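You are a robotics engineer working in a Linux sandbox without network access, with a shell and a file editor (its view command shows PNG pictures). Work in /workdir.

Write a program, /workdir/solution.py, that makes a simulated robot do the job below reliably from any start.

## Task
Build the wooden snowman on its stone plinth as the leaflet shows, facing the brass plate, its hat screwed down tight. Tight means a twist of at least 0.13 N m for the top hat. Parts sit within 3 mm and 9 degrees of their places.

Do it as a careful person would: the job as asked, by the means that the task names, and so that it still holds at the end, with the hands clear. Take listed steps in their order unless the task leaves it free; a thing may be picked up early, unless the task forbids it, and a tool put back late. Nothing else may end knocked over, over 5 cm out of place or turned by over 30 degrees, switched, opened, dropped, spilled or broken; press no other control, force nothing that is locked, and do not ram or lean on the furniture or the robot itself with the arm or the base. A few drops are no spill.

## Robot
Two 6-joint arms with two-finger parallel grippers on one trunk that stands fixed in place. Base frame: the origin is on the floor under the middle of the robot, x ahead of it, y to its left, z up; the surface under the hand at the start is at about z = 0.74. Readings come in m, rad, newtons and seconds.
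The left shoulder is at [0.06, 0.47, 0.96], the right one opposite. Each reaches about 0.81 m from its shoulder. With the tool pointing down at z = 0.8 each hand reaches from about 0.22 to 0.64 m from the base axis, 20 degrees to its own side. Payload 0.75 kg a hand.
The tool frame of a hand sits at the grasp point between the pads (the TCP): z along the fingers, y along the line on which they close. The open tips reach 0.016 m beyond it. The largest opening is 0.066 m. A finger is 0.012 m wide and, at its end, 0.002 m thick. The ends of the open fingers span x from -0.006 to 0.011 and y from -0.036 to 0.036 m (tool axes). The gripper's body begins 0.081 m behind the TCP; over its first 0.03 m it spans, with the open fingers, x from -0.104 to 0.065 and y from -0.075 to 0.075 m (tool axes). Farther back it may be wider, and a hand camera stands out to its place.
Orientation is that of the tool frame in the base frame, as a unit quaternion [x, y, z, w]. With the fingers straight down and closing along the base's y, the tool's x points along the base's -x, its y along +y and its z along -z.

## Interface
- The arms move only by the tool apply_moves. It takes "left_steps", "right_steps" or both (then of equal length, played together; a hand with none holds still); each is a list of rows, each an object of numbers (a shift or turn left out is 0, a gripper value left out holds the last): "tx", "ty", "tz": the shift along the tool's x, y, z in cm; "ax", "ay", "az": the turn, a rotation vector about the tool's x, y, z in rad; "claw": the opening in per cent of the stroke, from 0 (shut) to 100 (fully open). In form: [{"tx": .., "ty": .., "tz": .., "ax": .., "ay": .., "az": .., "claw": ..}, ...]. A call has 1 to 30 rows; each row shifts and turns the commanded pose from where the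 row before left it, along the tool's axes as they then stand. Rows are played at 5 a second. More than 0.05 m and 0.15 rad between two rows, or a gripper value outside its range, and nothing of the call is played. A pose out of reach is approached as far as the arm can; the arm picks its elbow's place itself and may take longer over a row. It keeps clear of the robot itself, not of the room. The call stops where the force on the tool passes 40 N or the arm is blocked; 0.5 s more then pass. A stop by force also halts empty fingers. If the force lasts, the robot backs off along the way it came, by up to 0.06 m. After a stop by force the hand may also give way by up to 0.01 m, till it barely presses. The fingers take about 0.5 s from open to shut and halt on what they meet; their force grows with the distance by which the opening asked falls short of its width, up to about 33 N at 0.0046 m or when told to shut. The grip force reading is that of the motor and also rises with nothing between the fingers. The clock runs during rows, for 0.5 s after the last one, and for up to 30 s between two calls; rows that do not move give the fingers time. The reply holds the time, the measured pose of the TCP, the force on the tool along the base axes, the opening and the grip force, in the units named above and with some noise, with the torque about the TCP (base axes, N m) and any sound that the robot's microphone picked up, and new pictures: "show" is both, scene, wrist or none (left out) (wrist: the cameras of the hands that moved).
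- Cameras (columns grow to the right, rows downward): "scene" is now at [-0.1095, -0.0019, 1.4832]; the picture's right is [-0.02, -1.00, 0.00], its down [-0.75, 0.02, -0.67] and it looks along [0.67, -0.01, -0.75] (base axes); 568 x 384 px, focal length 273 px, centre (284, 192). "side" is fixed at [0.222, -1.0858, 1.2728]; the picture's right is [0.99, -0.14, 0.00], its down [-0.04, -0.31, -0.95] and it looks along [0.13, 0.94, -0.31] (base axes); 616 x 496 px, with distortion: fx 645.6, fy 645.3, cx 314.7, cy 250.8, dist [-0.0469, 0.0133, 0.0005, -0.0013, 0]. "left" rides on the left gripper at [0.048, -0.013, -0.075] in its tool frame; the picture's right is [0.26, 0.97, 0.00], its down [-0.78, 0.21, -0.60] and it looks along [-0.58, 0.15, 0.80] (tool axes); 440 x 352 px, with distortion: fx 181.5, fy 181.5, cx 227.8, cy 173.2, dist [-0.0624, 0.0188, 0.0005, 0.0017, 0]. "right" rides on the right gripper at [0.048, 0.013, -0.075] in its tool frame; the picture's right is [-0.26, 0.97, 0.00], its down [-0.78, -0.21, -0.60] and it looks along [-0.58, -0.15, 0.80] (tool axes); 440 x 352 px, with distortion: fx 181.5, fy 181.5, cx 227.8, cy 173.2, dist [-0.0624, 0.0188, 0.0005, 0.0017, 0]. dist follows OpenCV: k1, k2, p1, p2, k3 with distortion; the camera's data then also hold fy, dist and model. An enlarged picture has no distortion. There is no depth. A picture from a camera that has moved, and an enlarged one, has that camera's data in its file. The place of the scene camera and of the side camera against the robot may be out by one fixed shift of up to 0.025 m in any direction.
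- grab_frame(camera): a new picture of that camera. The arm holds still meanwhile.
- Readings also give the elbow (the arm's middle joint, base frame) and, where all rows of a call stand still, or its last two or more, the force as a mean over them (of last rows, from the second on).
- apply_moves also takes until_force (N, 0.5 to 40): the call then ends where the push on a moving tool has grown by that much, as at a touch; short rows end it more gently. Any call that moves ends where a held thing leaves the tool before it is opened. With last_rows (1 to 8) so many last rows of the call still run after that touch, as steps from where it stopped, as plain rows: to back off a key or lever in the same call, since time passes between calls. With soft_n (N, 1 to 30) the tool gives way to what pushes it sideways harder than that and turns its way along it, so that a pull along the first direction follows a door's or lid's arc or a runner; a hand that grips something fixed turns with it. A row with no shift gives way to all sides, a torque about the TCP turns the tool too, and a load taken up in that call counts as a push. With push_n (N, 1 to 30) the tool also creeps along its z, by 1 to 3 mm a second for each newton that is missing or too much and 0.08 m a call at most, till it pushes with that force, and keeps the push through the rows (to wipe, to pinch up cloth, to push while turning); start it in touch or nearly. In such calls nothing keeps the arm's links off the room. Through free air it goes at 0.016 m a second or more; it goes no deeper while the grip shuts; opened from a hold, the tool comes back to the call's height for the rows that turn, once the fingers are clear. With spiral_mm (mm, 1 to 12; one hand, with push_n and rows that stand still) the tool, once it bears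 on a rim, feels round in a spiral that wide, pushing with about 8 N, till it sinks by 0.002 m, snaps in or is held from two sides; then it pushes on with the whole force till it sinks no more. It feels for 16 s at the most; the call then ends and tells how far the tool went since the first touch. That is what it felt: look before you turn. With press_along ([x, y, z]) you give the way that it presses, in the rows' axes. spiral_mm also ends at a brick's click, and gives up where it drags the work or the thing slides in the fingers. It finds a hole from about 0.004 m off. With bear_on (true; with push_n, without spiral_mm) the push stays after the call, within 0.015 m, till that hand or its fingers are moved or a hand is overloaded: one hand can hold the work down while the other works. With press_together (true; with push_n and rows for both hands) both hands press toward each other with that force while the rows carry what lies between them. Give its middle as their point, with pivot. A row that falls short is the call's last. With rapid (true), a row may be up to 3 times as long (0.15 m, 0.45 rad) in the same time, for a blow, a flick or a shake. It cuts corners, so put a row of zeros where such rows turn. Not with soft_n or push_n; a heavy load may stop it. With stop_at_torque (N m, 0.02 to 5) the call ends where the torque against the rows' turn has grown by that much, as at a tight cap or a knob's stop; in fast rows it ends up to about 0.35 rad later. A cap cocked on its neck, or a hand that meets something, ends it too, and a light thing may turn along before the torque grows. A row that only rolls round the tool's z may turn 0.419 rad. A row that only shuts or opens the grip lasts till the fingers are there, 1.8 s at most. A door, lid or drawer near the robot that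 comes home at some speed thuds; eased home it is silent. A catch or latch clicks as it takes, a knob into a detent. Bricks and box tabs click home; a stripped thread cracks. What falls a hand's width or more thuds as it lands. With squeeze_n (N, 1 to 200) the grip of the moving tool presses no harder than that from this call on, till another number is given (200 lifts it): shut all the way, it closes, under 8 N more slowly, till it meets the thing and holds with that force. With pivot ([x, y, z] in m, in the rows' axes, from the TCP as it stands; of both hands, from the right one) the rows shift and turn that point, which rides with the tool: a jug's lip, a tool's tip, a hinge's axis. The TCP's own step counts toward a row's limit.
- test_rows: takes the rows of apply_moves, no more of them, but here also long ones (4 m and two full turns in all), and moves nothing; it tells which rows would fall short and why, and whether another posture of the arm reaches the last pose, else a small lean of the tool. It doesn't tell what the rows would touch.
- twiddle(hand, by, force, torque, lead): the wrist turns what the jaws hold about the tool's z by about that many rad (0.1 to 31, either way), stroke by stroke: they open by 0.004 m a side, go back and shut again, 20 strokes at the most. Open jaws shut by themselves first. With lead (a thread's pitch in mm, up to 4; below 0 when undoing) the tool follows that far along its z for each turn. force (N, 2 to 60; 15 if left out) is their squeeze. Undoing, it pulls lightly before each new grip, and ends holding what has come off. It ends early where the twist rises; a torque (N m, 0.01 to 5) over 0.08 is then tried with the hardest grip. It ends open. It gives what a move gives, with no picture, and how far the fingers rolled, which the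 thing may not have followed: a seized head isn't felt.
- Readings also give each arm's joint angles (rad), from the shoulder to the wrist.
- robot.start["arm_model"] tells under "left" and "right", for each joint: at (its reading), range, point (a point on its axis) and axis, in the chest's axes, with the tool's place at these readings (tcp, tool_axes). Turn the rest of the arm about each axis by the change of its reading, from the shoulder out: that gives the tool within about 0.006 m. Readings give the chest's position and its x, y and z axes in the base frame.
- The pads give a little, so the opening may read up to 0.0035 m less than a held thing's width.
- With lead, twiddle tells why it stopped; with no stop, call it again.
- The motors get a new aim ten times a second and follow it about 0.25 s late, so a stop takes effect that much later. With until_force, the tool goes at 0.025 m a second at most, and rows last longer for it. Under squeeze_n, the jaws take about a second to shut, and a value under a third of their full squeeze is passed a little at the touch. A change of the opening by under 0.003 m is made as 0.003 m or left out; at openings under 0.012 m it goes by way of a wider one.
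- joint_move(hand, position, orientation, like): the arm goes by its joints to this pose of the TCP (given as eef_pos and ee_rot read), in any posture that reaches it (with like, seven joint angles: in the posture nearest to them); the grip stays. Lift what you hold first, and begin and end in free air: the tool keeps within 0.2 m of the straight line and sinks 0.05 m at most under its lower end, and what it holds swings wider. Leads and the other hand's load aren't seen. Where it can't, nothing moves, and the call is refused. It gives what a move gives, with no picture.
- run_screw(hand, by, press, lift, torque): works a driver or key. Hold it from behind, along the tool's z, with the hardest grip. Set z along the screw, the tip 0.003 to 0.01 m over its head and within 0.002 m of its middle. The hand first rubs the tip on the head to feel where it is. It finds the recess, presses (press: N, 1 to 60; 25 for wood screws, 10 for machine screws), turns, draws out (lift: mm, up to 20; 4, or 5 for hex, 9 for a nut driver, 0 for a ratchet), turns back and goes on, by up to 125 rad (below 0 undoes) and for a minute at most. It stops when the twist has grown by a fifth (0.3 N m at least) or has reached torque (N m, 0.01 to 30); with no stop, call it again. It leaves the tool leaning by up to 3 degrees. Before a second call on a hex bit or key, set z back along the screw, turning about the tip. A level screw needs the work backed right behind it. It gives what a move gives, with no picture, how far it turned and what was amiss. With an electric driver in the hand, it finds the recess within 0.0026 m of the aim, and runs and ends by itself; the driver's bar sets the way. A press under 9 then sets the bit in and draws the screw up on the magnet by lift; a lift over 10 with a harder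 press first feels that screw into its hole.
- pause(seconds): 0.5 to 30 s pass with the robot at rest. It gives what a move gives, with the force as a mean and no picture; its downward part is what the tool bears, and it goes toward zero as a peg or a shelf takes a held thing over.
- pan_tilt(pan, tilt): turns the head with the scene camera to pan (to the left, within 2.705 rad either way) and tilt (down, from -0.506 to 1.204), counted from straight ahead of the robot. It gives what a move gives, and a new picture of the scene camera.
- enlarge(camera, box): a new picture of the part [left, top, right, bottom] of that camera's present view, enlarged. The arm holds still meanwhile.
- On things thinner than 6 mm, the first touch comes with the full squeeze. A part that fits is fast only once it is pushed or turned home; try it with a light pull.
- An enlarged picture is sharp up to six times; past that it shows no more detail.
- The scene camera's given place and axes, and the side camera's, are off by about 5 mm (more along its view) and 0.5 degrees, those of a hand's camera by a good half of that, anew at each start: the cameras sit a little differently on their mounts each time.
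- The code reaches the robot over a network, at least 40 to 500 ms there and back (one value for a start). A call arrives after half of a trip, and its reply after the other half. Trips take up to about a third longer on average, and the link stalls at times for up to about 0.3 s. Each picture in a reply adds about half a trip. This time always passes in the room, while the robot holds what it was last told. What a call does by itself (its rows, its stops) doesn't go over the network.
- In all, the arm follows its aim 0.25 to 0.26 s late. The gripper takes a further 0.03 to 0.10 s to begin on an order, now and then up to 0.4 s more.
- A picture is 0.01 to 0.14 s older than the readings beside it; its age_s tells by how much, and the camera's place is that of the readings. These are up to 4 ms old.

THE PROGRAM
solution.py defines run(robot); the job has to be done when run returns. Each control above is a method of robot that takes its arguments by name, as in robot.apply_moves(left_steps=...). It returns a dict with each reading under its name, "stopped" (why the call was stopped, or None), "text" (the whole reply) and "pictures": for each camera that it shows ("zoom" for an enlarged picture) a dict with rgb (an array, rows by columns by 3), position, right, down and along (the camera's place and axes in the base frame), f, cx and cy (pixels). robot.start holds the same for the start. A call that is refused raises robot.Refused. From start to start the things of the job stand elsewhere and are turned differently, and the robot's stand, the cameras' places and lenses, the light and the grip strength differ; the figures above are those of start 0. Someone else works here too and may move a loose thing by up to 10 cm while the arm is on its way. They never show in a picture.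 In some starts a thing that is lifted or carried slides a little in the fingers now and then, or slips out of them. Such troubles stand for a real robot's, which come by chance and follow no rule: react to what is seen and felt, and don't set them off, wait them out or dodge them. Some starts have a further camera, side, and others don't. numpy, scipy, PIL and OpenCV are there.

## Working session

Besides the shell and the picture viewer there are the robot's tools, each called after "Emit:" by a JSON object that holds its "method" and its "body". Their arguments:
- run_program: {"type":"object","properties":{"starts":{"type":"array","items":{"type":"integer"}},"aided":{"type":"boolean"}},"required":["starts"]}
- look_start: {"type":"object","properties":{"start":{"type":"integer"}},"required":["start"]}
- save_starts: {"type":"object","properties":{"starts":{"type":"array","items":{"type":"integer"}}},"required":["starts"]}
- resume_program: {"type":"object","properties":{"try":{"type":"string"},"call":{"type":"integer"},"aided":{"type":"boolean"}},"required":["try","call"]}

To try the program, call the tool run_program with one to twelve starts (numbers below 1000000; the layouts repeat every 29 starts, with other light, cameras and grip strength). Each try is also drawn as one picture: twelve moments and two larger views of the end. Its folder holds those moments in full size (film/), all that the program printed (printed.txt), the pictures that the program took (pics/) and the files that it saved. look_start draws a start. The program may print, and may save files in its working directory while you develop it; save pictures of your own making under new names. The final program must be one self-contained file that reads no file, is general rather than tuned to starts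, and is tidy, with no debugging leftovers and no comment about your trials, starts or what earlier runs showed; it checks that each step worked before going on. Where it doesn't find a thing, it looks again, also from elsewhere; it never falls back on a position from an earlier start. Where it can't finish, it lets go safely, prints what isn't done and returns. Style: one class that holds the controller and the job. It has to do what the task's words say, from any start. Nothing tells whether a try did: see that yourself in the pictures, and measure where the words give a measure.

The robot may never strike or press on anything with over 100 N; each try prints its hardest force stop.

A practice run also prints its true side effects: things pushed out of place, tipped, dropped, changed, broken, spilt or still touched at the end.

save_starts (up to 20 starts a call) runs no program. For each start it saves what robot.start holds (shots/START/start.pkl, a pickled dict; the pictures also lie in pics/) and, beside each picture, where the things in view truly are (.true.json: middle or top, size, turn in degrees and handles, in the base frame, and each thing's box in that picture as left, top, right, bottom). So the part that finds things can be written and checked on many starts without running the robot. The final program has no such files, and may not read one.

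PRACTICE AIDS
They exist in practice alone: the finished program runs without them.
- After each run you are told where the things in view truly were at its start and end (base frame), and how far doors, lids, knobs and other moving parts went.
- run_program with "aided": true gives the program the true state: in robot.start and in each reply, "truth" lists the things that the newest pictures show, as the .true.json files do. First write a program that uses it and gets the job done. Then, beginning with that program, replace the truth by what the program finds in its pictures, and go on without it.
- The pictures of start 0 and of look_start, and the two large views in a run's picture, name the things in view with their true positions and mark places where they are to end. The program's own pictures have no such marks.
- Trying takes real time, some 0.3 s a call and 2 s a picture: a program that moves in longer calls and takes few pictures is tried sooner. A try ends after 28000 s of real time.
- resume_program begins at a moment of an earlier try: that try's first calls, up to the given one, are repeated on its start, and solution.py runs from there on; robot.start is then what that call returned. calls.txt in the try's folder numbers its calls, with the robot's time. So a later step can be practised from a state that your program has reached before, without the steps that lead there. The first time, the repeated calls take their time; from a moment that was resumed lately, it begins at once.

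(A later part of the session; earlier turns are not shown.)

```bash
cd /workdir; cat src/h_see.py; cat src/h_tsurvey.py
```

```text
    # ------------------------------------------------------------ seeing with a hand's camera

    def snap(self, arm, focus=None):
        """An undistorted picture of all that a hand's camera sees, or an enlarged one of some points."""
        size = arm.lens.size
        middle = half = size / 2
        if focus is not None:
            places = pixels(arm.lens, carry(inverse(world(arm.camera)), focus))
            half = half * np.clip(((np.ptp(places, axis=0) + 30) / size).max(), 1 / 3, 1)
            middle = np.clip((places.min(0) + places.max(0)) / 2, half, size - half)
        box = np.rint(np.r_[middle - half, middle + half]).astype(int).tolist()
        return picture(self.robot.enlarge(camera=arm.name, box=box)['pictures']['zoom'])

    def sights(self, pic, camera, things, screens):
        return [Record(pic=pic, camera=camera, body=thing, screens=[other for other in screens if other is not thing])
                for thing in things]

    def calibrate_camera(self, arm):
        """Finds how the camera truly sits on its hand from the finger tips in its picture."""
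        pic = self.snap(arm)
        arm.fingers.shape = both_fingers(FINGER_TIP, arm.width)
        sights = self.sights(pic, loosen(arm.camera, doubt(.3, 3)), [arm.fingers], [])
        search(sights, [arm.camera])
        refine(sights, [arm.camera])
        self.show(sights)  #D
        return sights[0].support > .7

    def match(self, pic, camera, mover, things, fingers=(), subject=None):
        """Fits the body that bears the camera, and the things in view. The subject, and what fits badly, is
        sought farther off; what still doesn't fit is left out. Gives the names of those things."""
        sights = [sight for sight in self.sights(pic, camera, things, [*self.known(), *fingers]) if len(outline(sight).points) > 8]
        before, missed = [(item, item.frame, item.spread) for item in [mover] + things], []
        while True:
            for item, item.frame, spread in before:
                loosen(item, spread if item is mover else spread + item.sway * .002)
            if not sights:
                return missed
            bodies = [mover] + [sight.body for sight in sights]
            search([sight for sight in sights if sight.body.parent is not mover], [mover])
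            for sight in sights:
                if sight.body.parent is None:
                    search([sight], [sight.body], 1500)
            refine(sights, bodies, (6, 3, 2))
            for sight in [sight for sight in sights if sight.support < .45 or sight.body is subject]:
                refind(sight, sights, fingers)
            refine(sights, bodies, (2,))
            self.show(sights)  #D
            poor = [sight.body.name for sight in sights if sight.support < .4 and sight.count > 15]
            for sight in sights:
                sight.body.support = sight.support
                if sight.count > 15:
                    sight.body.amiss = sight.support < .33
            if not poor:
                return missed
            sights, missed = [sight for sight in sights if sight.body.name not in poor], missed + poor

    def look(self, arm, *needed, focus=None):
        """Fits the hand's true pose, and the things near it, to a fresh picture of the hand's camera.
        The far end of a held stick shows only through the narrow gap between the fingers."""
        arm.view, arm.fingers.shape = self.snap(arm, focus), both_fingers(WHOLE_FINGER, arm.width)
        believed, arm.fingers.margin = arm.hand.frame, (-.5 if arm.held and arm.width < 8 * MM else 1.5) * MM
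        rates = np.hstack([joint_rates(arm.side, arm.joints + arm.error[:6], shift(-arm.error[6:]) @ believed),
                           np.vstack([np.zeros((3, 3)), believed[:3, :3].T])])
        expected = rates @ arm.spread @ rates.T + doubt(.03, .15)
        near = [thing for thing in self.known()
                if thing.kind != 'leaflet' and np.linalg.norm(world(thing)[:3, 3] - believed[:3, 3]) < .4]
        if arm.held and arm.held.parent is arm.hand:
            arm.held.frame, arm.held.spread = arm.held.anchor, about(inverse(arm.held.anchor), GRIPPED)
        missed = self.match(arm.view, arm.camera, loosen(arm.hand, expected), near, [arm.fingers, *self.partner(arm)], arm.held)
        gain = arm.spread @ rates.T @ np.linalg.inv(expected)
        self.innovation = twist(believed, arm.hand.frame)  #D
        arm.error = arm.error + gain @ twist(believed, arm.hand.frame)
        arm.spread = arm.spread - gain @ (expected - arm.hand.spread) @ gain.T
        tall = [self.things[name] for name in ('plinth', 'block') if self.things[name].amiss]
        for thing in [*needed, *tall]:
            if thing.name in missed:
                thing.misses, thing.amiss, thing.sway = thing.misses + 1, True, thing.sway * (2.5 if thing.parent else 1)
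                raise Trouble(f'the {thing.name} is not where it was')
            thing.misses *= thing.support < .65

    def find_tip(self, arm):
        """Finds how far a held stick has swung or slid in the fingers from where the last picture shows its tip.
        Tells whether it has."""
        stick, to_camera = arm.held, inverse(arm.camera.frame)
        beyond = overhang(arm.view, to_camera @ stick.frame)
        print('TIP', beyond and round(beyond / MM, 1))  #D
        if beyond is None or abs(beyond) < 2 * MM:
            return False
        ray = unit(carry(to_camera @ stick.frame, -Z * beyond))
        frames = [shift(PINCH) @ pose(Y * angle) @ shift(-PINCH) @ stick.frame for angle in np.linspace(-.2, .2, 201)]
        swung = max(frames, key=lambda frame: unit((to_camera @ frame)[:3, 3]) @ ray)
        sight = self.sights(arm.view, arm.camera, [stick], [arm.fingers])[0]
        stick.anchor = stick.frame = fittest(sight, [swung, stick.frame @ shift(-Z * beyond)])
        print('   swung', stick.frame is swung)  #D
        return True

    def cross_view(self, arm):
        """Has the free hand look at a held peg from the side, and so finds how it has slid or swung along the
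        holding hand's line of sight. Tells whether that could be seen."""
        thing, helper, frame = arm.held, self.other(arm), world(arm.held)
        points = carry(frame, Z * np.array([[-11], [1], [6], [15], [35]]) * MM)
        blind = unit(np.cross(np.cross(frame[:3, 2], world(arm.camera)[:3, 3] - points[1]), frame[:3, 2]))
        solids, rays = self.obstacles(helper), []
        for ray in [bearing(azimuth, rise) for azimuth in range(0, 360, 15) for rise in (15, 30, 45, 60, 75)]:
            clearness = abs(np.cross(frame[:3, 2], ray) @ blind)
            screened = hidden(points + ray * 7 * MM, points[1] + ray * .3, solids, 1 * MM).sum()
            rays += [(5 * (1 - clearness) + screened, ray)] * int(clearness > .5 and screened < 4)
        if not any(self.vantage(points[1], rays, distance, [helper]) for distance in (.24, .33)):
            print('CROSS none', len(rays))  #D
            return False
        held = thing.frame
        for focus in (None, np.vstack([points, carry(frame, thing.skin), points[0] + .03 * spokes(4)])):
            self.look(helper, focus=focus)
        own, cross = [self.sights(hand.view, hand.camera, [thing], [*self.known(), hand.fingers, *self.partner(hand)])[0]
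                      for hand in (arm, helper)]
        thing.frame, trust = held, thing.trust
        refine([own], [loosen(thing, thing.sway)], (2,))
        thing.trust = 1
        search([cross], [loosen(thing, thing.spread)])
        refine([cross], [thing])
        self.show([cross])  #D
        seen = cross.count > 20 and cross.support > .55
        print('CROSS', thing.name, seen, twist(held, thing.frame) / np.repeat([DEG, MM], 3), blind @ frame[:3, :3])  #D
        thing.anchor = thing.frame = thing.frame if seen else held
        thing.trust = trust
        self.park(helper)
        return seen

    def vantage(self, point, rays, distance, arms=None):
        """Brings an empty hand's camera to look at a point along one of some rays, each given with its cost.
        Gives its arm, or None if no hand can."""
        options = []
        for arm, (cost, ray) in itertools.product([arm for arm in arms or self.arms if not arm.held], rays):
            gaze = pose(swing(Z, unit((-.3, 0, .95))), arm.camera.frame[:3, 3])
            tools = pose(swing(Z, -ray + 1e-9), point + ray * distance) @ SPINS @ inverse(gaze)
            ways = np.abs(joints_for(arm.side, tools) - arm.joints).max(1)
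            options += [(total, arm, tool) for total, tool in zip(cost + strain(arm, tools) + ways / 4, tools) if total < np.inf]
        for _, arm, tool in sorted(options, key=lambda option: option[0]):
            if self.roomy(arm, tool, min(.035, distance / 9)):
                self.use(arm)
                self.claw(arm, WIDEST)
                self.travel(arm, self.solve(arm, tool))
                return arm
        return None

    def inspect(self, thing):
        """Looks at a part from a safe distance, and finds anew how it is turned about its axis.
        A loose part that doesn't bear a close look counts as lost."""
        frame, turns, seated, loose = world(thing), PARTS[thing.name].turns, self.entered(thing), thing.parent is None
        aside = frame[:3, 1] if thing.kind in ('buttoned', 'head') else X * (thing.kind in ('broom', 'nose'))
        direction = rot(spokes(3)[thing.misses % 3] * 25 * DEG * (thing.misses > 0)) @ (frame[:3, 2] if seated else unit(Z - .5 * aside))
        arm = self.vantage(carry(frame, PARTS[thing.name].grips[0].point), cone(direction), .15 if seated else .2)
        if not arm:
            thing.misses += 1
            raise Trouble(f'no hand can look at the {thing.name}')
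        for close in (False, True)[:1 + (turns < ROUND and thing.parent is not self.things['block'])]:
            thing.support = 0
            self.look(arm, *[thing] * (not loose), focus=carry(world(thing), thing.skin) if close else None)
            if loose and thing.support < .55:
                return self.lose(thing)
            if close:
                turn_to_fit(self.sights(arm.view, arm.camera, [thing], self.known() + [arm.fingers])[0], 2 * np.pi / turns, 4)
        print('inspect', thing.name, twist(frame, world(thing)) / np.repeat([DEG, MM], 3), np.sqrt(thing.spread[2, 2]) / DEG)  #D

    def watch(self, arm, place, guided):
        """Looks closely at the held part by a place, and gives its twist from the seat. Where a hole or a
        post guides the part, that tells how it lies in the fingers."""
        thing = arm.held
        mouth = carry(self.seat(place, place.entry), np.multiply(cuboid((-20, 20), (-20, 20), (-30, 0)), MM))
        sunk = place.entry - twist(self.seat(place), world(thing))[5] > 6 * MM
        if guided:
            self.lodge(thing, place, (1, 1, 1, 0, 0, 1))
        try:
            self.look(arm, *filter(None, [not sunk and thing, place.base]), focus=np.vstack([mouth, carry(world(thing), thing.skin)]))
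        finally:
            if guided:
                self.hold(arm, thing)
        return twist(self.seat(place), world(thing))
    # ------------------------------------------------------------ finding things

    def panorama(self):
        """A sharp picture of the table from the head, pieced together from enlarged ones at one brightness."""
        raw = self.note(self.robot.pan_tilt(pan=0, tilt=.95))['pictures']['scene']
        whole, zoom = picture(raw), 4
        corners = pixels(whole, carry(inverse(whole.told), cuboid((.15, .8), (-.56, .56), (TABLE, TABLE + .19))))
        low, high = np.maximum(corners.min(0), 0).astype(int), np.minimum(corners.max(0), whole.size).astype(int)
        step = whole.size // zoom
        canvas = np.zeros((*(zoom * (high - low))[::-1], 3), np.float32)
        starts = [np.linspace(first, last - size, int(np.ceil((last - first) / size))).astype(int).tolist()
                  for first, last, size in zip(low, high, step)]
        for left, top in itertools.product(*starts):
            box = [left, top, left + int(step[0]), top + int(step[1])]
            tile = np.float32(self.robot.enlarge(camera='scene', box=box)['pictures']['zoom']['rgb'])
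            small = cv2.resize(tile, tuple(step.tolist()), interpolation=cv2.INTER_AREA)
            gain = np.median((raw['rgb'][top:box[3], left:box[2]] + 1.0) / (small + 1), axis=(0, 1))
            (x, y), (width, height) = zoom * ((left, top) - low), zoom * step
            canvas[y:y + height, x:x + width] = cv2.resize(tile, (width, height)) * gain
        return lens_picture(canvas, whole.focal * zoom, (whole.centre + .5 - low) * zoom - .5, whole.told)

    def seek(self, pic, camera, thing, middle, reach):
        """Searches a picture around a point for a lost thing: first upright on the table, and then fallen."""
        big = thing.name not in PARTS
        pitch = (6 if big else 3) * MM
        spots = np.stack(np.meshgrid(*[np.arange(mid - size, mid + size, pitch) for mid, size in zip(middle, reach)], 0), -1).reshape(-1, 3)
        turns = range(-135, -44, 3) if thing.kind == 'leaflet' else range(0, 360, 6) if big else (0, 30, 60)
        rests = [standing(thing.kind, 0, 0, turn * DEG) for turn in turns if thing.kind in STANDS]
        if rests:
            self.identify(pic, camera, thing, rests, spots, self.solids()[len(TRUNK):])
        if thing.lost and thing.dropped:
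            rests += [pose(Z * turn * DEG) @ lying(thing, *way) for way in LIES.get(thing.kind, ()) for turn in range(0, 360, 8)]
            taken = []
            for other in self.known():
                solids = solids_at(other.shape, world(other))
                if other.kind in ('plinth', 'block'):
                    slab = solids.pop(0)
                    spots[gaps(spots + Z * (TABLE + 10 * MM), [slab]) < 0, 2] = slab.facets[..., 2].max() - TABLE
                taken += solids
            self.identify(pic, camera, thing, rests, spots, taken)

    def identify(self, pic, camera, thing, rests, spots, taken):
        """Takes a lost thing for found where its outline, with all that rides on it, lies on a picture's edges."""
        riders = [other for other in self.things.values() if any(item is thing for item in lineage(other))]
        probe = body(np.eye(4), shape=shape(*[placed(other.shape, inverse(world(thing)) @ world(other)) for other in riders]))
        big, sight = thing.name not in PARTS, Record(pic=pic, camera=camera, body=probe, screens=self.known())
        scale = pic.focal / np.linalg.norm(world(camera)[:3, 3] - spots.mean(0) - Z * TABLE)
        coarse = blanked(shrunk(pic, max(1, (4.8 if big else 2.4) * MM * scale)), world(camera), taken)
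        spots = spots[gaps(spots + Z * (TABLE + 10 * MM), taken) > 10 * MM]
        before, results = (camera.frame, camera.spread * (camera is self.head)), []
        for probe.frame in scan(coarse, camera, probe, np.array(rests), spots, 12):
            upright, camera.frame = probe.frame[2, 2] > .9, before[0]
            level = pose(probe.frame[:3, :3].T, thing.skin.mean(0) * (not upright))
            sway = ON_TABLE if upright else about(level, ON_TABLE + doubt(2, .5)) + doubt(15 * Z * (thing.kind == 'arm'))
            bodies = [loosen(probe, doubt(2 * Z * big, (4, 4, 0)) if upright else sway / 2), loosen(camera, before[1])]
            search([sight], [probe])
            refine([sight], bodies)
            if upright and not big:
                turn_to_fit(sight, 2 * np.pi / PARTS[thing.name].turns)
            results.append((sight.support * (sight.count > 15), probe.frame, sway, camera.frame, camera.spread))
            if results[-1][0] > .9:
                break
        print('seek', thing.name, [round(float(r[0]), 2) for r in results])  #D
        support, frame, sway, *fitted = max(results, key=lambda result: result[0], default=(0, None, None))
        found = support > (.65 if big else .74)
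        camera.frame, camera.spread = fitted if found else before
        if found:
            thing.frame, thing.parent, thing.lost, thing.stirred = frame, None, False, True
            self.attach(thing, None, sway)
            thing.spread = thing.spread + doubt(4 * Z * (not big))

    def bare_table(self, pic):
        """The spots around which the head camera sees nothing but table."""
        spots = np.stack(np.meshgrid(np.arange(.26, .56, .02), np.arange(-.34, .35, .02), TABLE), -1).reshape(-1, 3)
        around = np.vstack([spokes(24) * radius for radius in (.01, .025, .04, .055)])
        places = pixels(pic, carry(inverse(world(self.head)), spots[:, None] + around))
        columns, rows = np.moveaxis(np.clip(np.rint(places), 0, pic.size - 1).astype(int), -1, 0)
        colours = np.log(pic.colours[rows, columns] + 10)
        even = np.ptp(colours, axis=1).max(1) < .25
        plain = np.abs(colours.mean(1) - np.median(colours[even], axis=(0, 1))).max(1) < .2 if even.any() else even
        vacated = [(*thing.frame[:2, 3], TABLE) for thing in self.known() if thing.name in PARTS and thing.parent is None]
        return np.vstack([spots[even & plain], *vacated])

    def survey(self):
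        """Parks the arms, checks in the head camera's view what stands on the table, and seeks what is lost."""
        for arm in self.arms:
            self.park(arm)
        pic = self.panorama()
        if self.head is None:
            self.head = body(pic.told, about(pose(pic.told[:3, :3].T), doubt((.4, .4, 0), (0, 0, 14))))
        else:
            loosen(self.head, doubt(.1, 2))
            standing_things = [thing for thing in self.known() if thing.parent is None]
            for name in self.match(pic, self.head, self.head, standing_things):
                self.lose(self.things[name])
        for thing in list(self.things.values()) * 2:
            thing.amiss = thing.amiss and thing.parent is not None
            if thing.lost:
                self.seek(pic, self.head, thing, *((.72, 0), (.16, .35)) if thing.kind == 'leaflet' else ((.46, .06), (.27, .46)))
        self.bare = np.vstack([self.bare, self.bare_table(pic)])

    def seek_by_hand(self, thing):
        """Seeks a lost thing with a hand's camera: around its last place, and then all over the table."""
        last = [thing.frame[:2, 3]] if thing.frame[:2, 3].any() else []
        for middle in last + [(x, y) for y in (.05, .32, -.22) for x in (.54, .33)]:
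            arm = self.vantage(np.r_[middle, TABLE], cone(Z), .34)
            if arm:
                self.look(arm)
                self.seek(self.snap(arm), arm.camera, thing, middle, (.14, .16))
            if not thing.lost:
                return
        raise Trouble(f'the {thing.name} is nowhere to be seen')
```

```bash
cd /workdir; cat src/i_plan.py; cat rep.sh; cat dev/hooks.py; cat dev/full.py
```

```text
    # ------------------------------------------------------------ choosing the way for a part

    def add(self, name):
        """Enters a thing: a trimming at its home on the block, any other as yet to be found."""
        kind, home = (PARTS[name].kind, PARTS[name].home) if name in PARTS else (name, None)
        thing = self.things[name] = body(np.eye(4), name=name, kind=kind, shape=SHAPES[kind], skin=skin(SHAPES[kind], 6 * MM))
        thing.lost, thing.askew, thing.dropped, thing.stirred = home is None, False, False, False
        thing.sake, thing.misses, thing.support, thing.grips = None, 0, 0, name in PARTS and PARTS[name].grips
        if home:
            thing.frame = home.mouth @ shift(-Z * home.depth)
            thing.parent, thing.bed = self.things[home.host], home.depth
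            thing.sway, thing.spread = SEATED, doubt((2, 2, 2 * (kind == 'earmuffs')), .5)

    def attach(self, thing, parent, sway, bed=0.0):
        """Lets a thing ride on a hand or another thing, or lie on the table, from where it is now.
        `sway` is how it may shift there, and `bed` how deep it sits in its parent."""
        thing.frame = world(thing) if parent is None else inverse(world(parent)) @ world(thing)
        thing.parent, thing.sway, thing.spread, thing.bed, thing.trust, thing.misses = parent, sway, sway / 16, bed, 1, 0

    def lose(self, thing):
        self.attach(thing, None, ON_TABLE)
        thing.lost, thing.dropped, thing.amiss, thing.askew = True, thing.name in PARTS, False, False
        for arm in self.arms:
            if arm.held is thing:
                arm.held = arm.place = None

    def hold(self, arm, thing):
        """Lets a part ride in the fingers. A slim one may swing there; and as one camera tells its distance badly,
        it is trusted little."""
        slim = PARTS[thing.name].peg > 0
        self.attach(thing, arm.hand, about(inverse(world(thing)) @ arm.hand.frame, IN_FINGERS + SWINGING * slim))
        arm.held, thing.anchor, thing.trust = thing, thing.frame, .02 if slim else 1

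    def lodge(self, thing, place, free):
        """Lets a part ride at a place, with those of its deviations from the seat that are free there."""
        self.attach(thing, place.base, IN_HOLE if place.entry else ON_TABLE, place.entry)
        off = twist(place.seat, thing.frame) * free
        thing.frame = moved(place.seat, np.r_[off[:5], max(off[5], -.5 * MM)])

    def settle(self, thing, place, tilt):
        """Lets a peg sink to the floor of an upright hole. In a slanting one it droops, and keeps its tilt to the side."""
        up, middle = world(thing)[2, :3], shift(Z * place.entry / 2)
        if up[2] > .9:
            thing.frame = thing.frame @ shift(-Z * twist(place.seat, thing.frame)[5] / 2)
        else:
            up = unit(up * (1, 1, 0))
            thing.frame = thing.frame @ middle @ pose(np.cross(up, Z) * DROOP + up * np.clip(tilt @ up, -PLAY, PLAY)) @ inverse(middle)
            thing.spread = thing.sway = about(middle, doubt(np.abs(up) + (.4, .4, 3), (.1, .1, 1.5)))

    def seat(self, place, height=0.0):
        return (place.seat if place.base is None else world(place.base) @ place.seat) @ shift(Z * height)

    def goal(self, thing):
        """A part's seat on the plinth; `ahead` is the cost that remains after each turn of it there."""
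        item = PARTS[thing.name]
        seat = inverse(PARTS[item.host].seat) @ item.seat if item.host in PARTS else item.seat
        return Record(base=self.things[item.host], seat=seat, entry=item.entry, drops=item.drops, final=True,
                      ahead=np.where(np.arange(ROUND) % (ROUND // item.turns), np.inf, 0))

    def misfit(self, thing):
        """How a part lies against the nearest of its right poses on the plinth, as a twist; and that pose."""
        item = PARTS[thing.name]
        seats = world(self.things['plinth']) @ item.seat @ SPINS[::ROUND // item.turns]
        offs = np.array([twist(seat, world(thing)) for seat in seats])
        turn = np.linalg.norm(offs[:, :3], axis=1).argmin()
        return offs[turn] * (1, 1, item.turns < ROUND, 1, 1, 1), turn * (ROUND // item.turns)

    def entered(self, thing):
        """Whether a part is on its post or in its hole, though maybe not all the way or turned amiss."""
        off = twist(self.seat(self.goal(thing)), world(thing))
        return np.hypot(*off[3:5]) < 4 * MM and -4 * MM < off[5] < PARTS[thing.name].entry - 2 * MM

    def cheapest(self, costs):
        """The index of the least cost; the more often a step has failed, the likelier that of another low one."""
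        whims = self.chance.gumbel(size=np.shape(costs)) * max(self.failures - 2, 0) / 2
        return np.unravel_index(np.argmin(costs - whims), np.shape(costs))

    def stopovers(self, thing):
        """Places where a part can wait for a new grip: empty holes or its home for a trimming, else free spots on the table."""
        item, solids, places = PARTS[thing.name], self.solids(but=thing), []
        for hole in UPRIGHT_HOLES * (item.peg > 0) + [item.home] * (thing.kind in ('nose', 'earmuffs')):
            base, entry = self.things[hole.host], min(hole.depth, item.peg or hole.depth)
            if gaps(carry(world(base) @ hole.mouth, [Z * 5 * MM]), solids)[0] > 2 * MM:
                places.append(Record(base=base, seat=hole.mouth @ shift(-Z * entry), entry=entry))
        if thing.kind in STANDS:
            places = [Record(base=None, seat=standing(thing.kind, *spot), entry=0.0) for spot in self.free_spots(thing)]
        return [Record(**vars(place), drops=(min(place.entry, 2 * MM),), final=False, ahead=np.full(ROUND, np.inf)) for place in places]

    def open_table(self, thing):
        """The spots of bare table that have room for a part, and how much."""
        room = gaps(self.bare + Z * 15 * MM, self.solids(but=thing)[len(TRUNK):], .1)
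        return self.bare[room > 45 * MM], room[room > 45 * MM]

    def free_spots(self, thing):
        """The roomiest spots of bare table to the left, in the middle and to the right."""
        spots, room = self.open_table(thing)
        return sorted({tuple(spots[np.argmax(room - .3 * np.linalg.norm(spots[:, :2] - middle, axis=1)), :2])
                       for middle in ((.36, .22), (.3, 0), (.45, 0), (.36, -.22)) if len(spots)})

    def leave_costs(self, arm, holds, place, solids):
        frame = self.seat(place)
        return grip_costs(arm, holds, frame, frame[:3, 2] * (place.entry + HOVER), solids, place.drops)

    def take_costs(self, thing, solids, frame=None):
        frame = world(thing) if frame is None else frame
        run = frame[:3, 2] * (thing.bed + HOVER) if thing.bed else Z * HOVER
        return np.array([grip_costs(arm, thing.grips, frame, run, solids)[0] for arm in self.arms])

    def later_cost(self, thing, moves):
        """The cost of taking a part when its turn has come, if some things are first moved to other poses."""
        frames = {other.name: world(other) for other in self.known()}
        for name in itertools.takewhile(lambda name: name != thing.name, PARTS):
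            frames[name] = frames['plinth'] @ PARTS[name].seat
        frames.update(moves)
        own = frames.pop(thing.name)
        solids = [s for name, frame in frames.items() for s in solids_at(self.things[name].shape, frame)]
        return self.take_costs(thing, TRUNK + solids, own).min()

    def routes(self, thing, detours):
        """The places where a part can go next, and the cost of bringing it home by each arm, grip and side.
        A part that is moved for the sake of a later grip only goes to a stopover."""
        holds, solids = thing.grips, self.solids(but=thing)
        places = [self.goal(thing)] + (self.stopovers(thing) if detours else [])
        costs = np.array([[turnings(self.leave_costs(arm, holds, place, solids)[0]) for arm in self.arms] for place in places])

        def remaining():
            ahead = np.array([place.ahead for place in places])
            return (costs + ahead[:, None, :, None, None]).min((0, 2)) + [hold.costs for hold in holds]

        for _ in range(2):
            rest = remaining()
            for cost, place in zip(costs[1:], places[1:]):
                place.ahead = REGRIP + (cost + rest[:, None]).min((0, 2, 3))
        for place in places if thing.sake else ():
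            allowed = place.base is not self.things['plinth']
            place.ahead = place.ahead + (self.later_cost(thing.sake, {thing.name: self.seat(place)}) if allowed else np.inf)
        return places, remaining()

    def way_costs(self, thing):
        """The cost of bringing a part to its seat by each arm, grip and side. Notes the places on its way."""
        taking = self.take_costs(thing, self.solids(but=thing))
        for detours in (bool(thing.sake), True):
            thing.places, rest = self.routes(thing, detours and taking.min() < np.inf)
            if (taking + rest).min() < REGRIP or detours:
                return taking + rest

    def choose_mover(self, thing):
        """What to move now so that a loose part can be taken in its turn: the part itself, which the growing
        snowman would put out of reach, or a tall trimming that stands before it. None if nothing need be moved."""
        later = self.later_cost(thing, {})
        for mover in (thing, self.things['broom'], self.things['tree']) if later > 2 * REGRIP else ():
            if mover is thing or not mover.lost and self.later_cost(thing, {mover.name: np.eye(4)}) < later - REGRIP:
                mover.sake = thing
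                if self.way_costs(mover).min() < later + REGRIP:
                    return mover
                mover.sake = None
        return None

    def choose_grip(self, thing):
        """The arm and the grip that bring a part to its seat most easily."""
        holds = PARTS[thing.name].grips
        for thing.grips in (holds, holds + staggered(holds)):
            costs = self.way_costs(thing)
            if costs.min() < np.inf:
                break
        else:
            raise Trouble(f'no grip for the {thing.name}')
        holds = thing.grips
        which, row, spin = self.cheapest(costs)
        print('PLAN', thing.name, costs.min(), self.arms[which].name, np.degrees(np.arccos(-holds[row].tools[0, 2, 2])), holds[row].width)  #D
        return self.arms[which], Record(tool=holds[row].tools[spin], width=holds[row].width)

    def direct_cost(self, thing):
        """The cost of mounting a part without setting it down on the way."""
        return (self.take_costs(thing, self.solids(but=thing)) + self.routes(thing, False)[1]).min()

    def choose_place(self, arm):
        """Where the held part goes next, as it now lies in the fingers."""
        thing = arm.held
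        hold, solids = Record(tools=SPINS @ inverse(thing.frame), width=arm.width + 1.5 * MM), self.solids(but=thing)
        for _ in range(2):
            costs, drops = np.swapaxes([self.leave_costs(arm, [hold], place, solids) for place in thing.places], 0, 1)[:, :, 0]
            costs += [place.ahead for place in thing.places]
            if costs.min() < np.inf:
                which, turn = self.cheapest(costs)
                place = thing.places[which]
                print('PLACE', which, turn, costs.min())  #D
                return Record(base=place.base, seat=place.seat @ SPINS[turn], entry=place.entry,
                              drop=drops[which, turn], final=place.final)
            thing.places = self.routes(thing, True)[0]
        thing.askew = True
        raise Trouble(f'no place for the {thing.name}')

    def choose_stroke(self, hat):
        """The arm, the first grip and the clockwise angle of the best stroke for turning the hat."""
        solids, options = self.solids(but=hat), []
        for arm, hold in itertools.product(self.arms, [hold for hold in PARTS['hat'].grips if -25 < hold.lean < 40]):
            tools = world(hat) @ hold.tools
            costs, joints = strain(arm, tools), joints_for(arm.side, tools)
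            costs += [crowding(arm, [tool, tool @ shift(-Z * STANDOFF)], opening(hold.width), solids) if cost < np.inf else 0
                      for tool, cost in zip(tools, costs)]
            for first, count in itertools.product(range(ROUND), range(3, 22)):
                spins = first - np.arange(count + 1)
                if np.abs(np.diff(joints[spins], axis=0)).max() < .6:
                    cost = costs[spins].max() + 4 * hold.costs[0] + 12 / count
                    options.append((cost, arm, Record(tool=hold.tools[first], width=hold.width), count * 2 * np.pi / ROUND))
        cost, *stroke = min(options, key=lambda option: option[0], default=[np.inf])
        if cost == np.inf:
            raise Trouble('no hand can turn the hat')
        print('STROKE', cost, stroke[0].name, np.degrees(np.arccos(-stroke[1].tool[2, 2])), stroke[2])  #D
        return stroke

#!/bin/bash
for d in /workdir/runs/$1_start*; do echo "## $(basename $d)"; grep -e ===== -e afresh -e END -e DROPPED -e Error -e Giving -e "Not done" -e REPLY -e "   rise" $d/log.txt | grep -v -e "joints allow" -e "REPLY 2 joint_move" -e "times; it has" | sed -e 's/===== //' -e 's/Starting afresh: /!! /' -e 's/ | left_eef.*//' | awk '/ c [0-9]+ t/{if(!($1$2 in s)){printf "%s ",$1"@"$(NF-2)}; s[$1$2]=1; next}{print "\n   " substr($0,1,150)}' | grep -v '^$'; echo "   pokes missed: $(grep -c MEND $d/log.txt)"; done
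import glob, pickle, time, sys, traceback, os
np.set_printoptions(precision=2, suppress=True, linewidth=200)
exec(open('/workdir/dev/lay.py').read())
def overlay(sights, scale=2):
    pic=sights[0].pic
    im=cv2.resize(np.clip(pic.colours[...,::-1],0,255).astype(np.uint8),None,fx=scale,fy=scale,interpolation=cv2.INTER_CUBIC)
    for s in sights:
        l=outline(s)
        if not len(l.points): continue
        off,w=nearest_edges(s.pic,l,3)
        for p,o,ww in zip(l.places,off,w):
            col=(0,255,0) if (ww>.3 and abs(o)<.6) else (0,255,255) if (ww>.3 and abs(o)<1.2) else (255,0,255)
            cv2.circle(im,tuple(int(x) for x in np.rint(((p+.5)*scale-.5)*16)),14,col,-1,cv2.LINE_AA,4)
    return im
LOG=open('log.txt','w')
import faulthandler; faulthandler.dump_traceback_later(LIMIT if 'LIMIT' in globals() else 3400,exit=True,file=LOG)
def print(*a,**k):
    if a and a[0]=='      refind' and max([x[0] for x in a[3:]]+[-99])<a[2]: return
    if a and a[0]=='      refind': a=a[:3]+max(a[3:],key=lambda x:x[0])
    import builtins; builtins.print(*a,file=LOG,flush=True)
SEEN=set()
class Counter:
    def __init__(s,robot): s.r=robot; s.n=0; s.start=robot.start; s.Refused=robot.Refused; s.last=robot.start
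    def __getattr__(s,k):
        f=getattr(s.r,k)
        def g(**kw):
            r=f(**kw); s.n+=1; s.last=r
            odd=[l for l in r['text'].split('\n') if not l.startswith(('time','left_','right_','chest','head pan')) and l.strip()]
            key=''.join(c for c in ' '.join(odd) if c.isalpha())[:60]
            if r.get('stopped') or 'sound' in r['text'] or key not in SEEN: print('  REPLY',s.n,k,' | '.join(odd)[:400]); SEEN.add(key)
            return r
        return g
class Dev(Builder):
    shown=0
    def show(s,sights):
        if not sights: return
        if s.keep is not None: s.keep.append(dict(n=s.shown+1,col=sights[0].pic.colours.astype(np.float16),f=sights[0].pic.focal,c=sights[0].pic.centre,cam=world(sights[0].camera),things={getattr(x,'name','fingers'):(world(x),x.shape if not hasattr(x,'name') else x.kind,x.margin) for x in sights[0].screens+[sights[0].body]}))
        s.shown+=1; os.makedirs('ov',exist_ok=True)
        cv2.imwrite(f'ov/{s.shown:03d}.jpg',overlay(sights),[cv2.IMWRITE_JPEG_QUALITY,85])
        print(f'  [{s.shown} c{s.robot.n}]',' '.join(f"{getattr(x.body,'name','fing').replace(' ','')[:6]}:{x.count}/{x.support:.2f}" for x in sights if getattr(x,'count',0)>8), getattr(s,'innovation',np.zeros(6))/np.repeat([DEG,MM],3))
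    def follow(s,arm,path):
        Builder.follow(s,arm,path); print('   joints off',np.rint((arm.joints-path[-1])*1e3).astype(int),'rows',len(path),'lags',np.rint(arm.lags[1:]*1e3).astype(int).tolist())
    keep=None
    def snap(s,arm,focus=None):
        pic=Builder.snap(s,arm,focus); os.makedirs('st',exist_ok=True)
        class P(pickle.Pickler):
            def persistent_id(p,o):
                return 'x' if isinstance(o,Record) and (hasattr(o,'edges') or hasattr(o,'colours')) or isinstance(o,np.ndarray) and o.size>400 else None
        with open(f'st/{s.robot.n}.pkl','wb') as f: P(f).dump(dict(things=s.things,arms=s.arms,arm=arm.name,head=s.head))
        return pic
    def side(s,point,zoom=6):
        if 'side' not in s.robot.start['pictures'] and not os.environ.get('SIDE'): pass
        try: p=s.snap('side')
        except Exception as e: return
        os.makedirs('ov',exist_ok=True); s.shown+=1; q=s.snap('side',pixels(p,carry(inverse(p.told),point)),zoom); cv2.imwrite(f'ov/{s.shown:03d}.jpg',np.uint8(q.colours[...,::-1])); print('side',s.shown)
    def prepare(s):
        Builder.prepare(s); s.dump('prep'); return True
    def mount(s,name):
        print('=====',name,'c',s.robot.n,'t',round(s.robot.last['time']) if 'time' in s.robot.last else 0); Builder.mount(s,name)
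    def recover(s):
        s.dump('trouble'); Builder.recover(s)
    def dump(s,tag):
        for a in s.arms: a.view=None; a.lens=Record(size=a.lens.size,focal=a.lens.focal,centre=a.lens.centre)
        pickle.dump({k:v for k,v in vars(s).items() if k not in('robot','keep') and not callable(v)},open(f'state_{tag.replace(" ","_")}_c{s.robot.n}.pkl','wb'))

def revive(robot,path):
    b=Dev.__new__(Dev); b.robot=Counter(robot); vars(b).update(pickle.load(open(path,'rb'))); b.robot.n=int(path.split('_c')[-1][:-4])
    for n,t in b.things.items():
        t.kind=PARTS[n].kind if n in PARTS else n; t.shape=SHAPES[t.kind]; t.misses=0; t.trim=0.; t.dropped=getattr(t,'dropped',t.lost); t.stirred=False; t.askew=False; t.grips=n in PARTS and PARTS[n].grips; t.skin=skin(t.shape,6*MM)
    for a in b.arms:
        a.fingers.margin=1.5*MM; a.reach=getattr(a,'reach',.595)
        if not hasattr(a,'lags'): a.lags=np.zeros((3,6))
    b.chance=np.random.default_rng(0); b.failures=0; b.rounds=getattr(b,'rounds',0); b.screwed=getattr(b,'screwed',0.)
    b.note(robot.start) if 'left_joint angles' in robot.start else None
    return b
def run(robot):
    b=Dev(Counter(robot)); t0=time.time()
    try: b.work()
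    except Exception: print(traceback.format_exc())
    print('END',time.time()-t0,b.robot.n,[n for n in PARTS if not b.seated(b.things[n])],b.tight)
```

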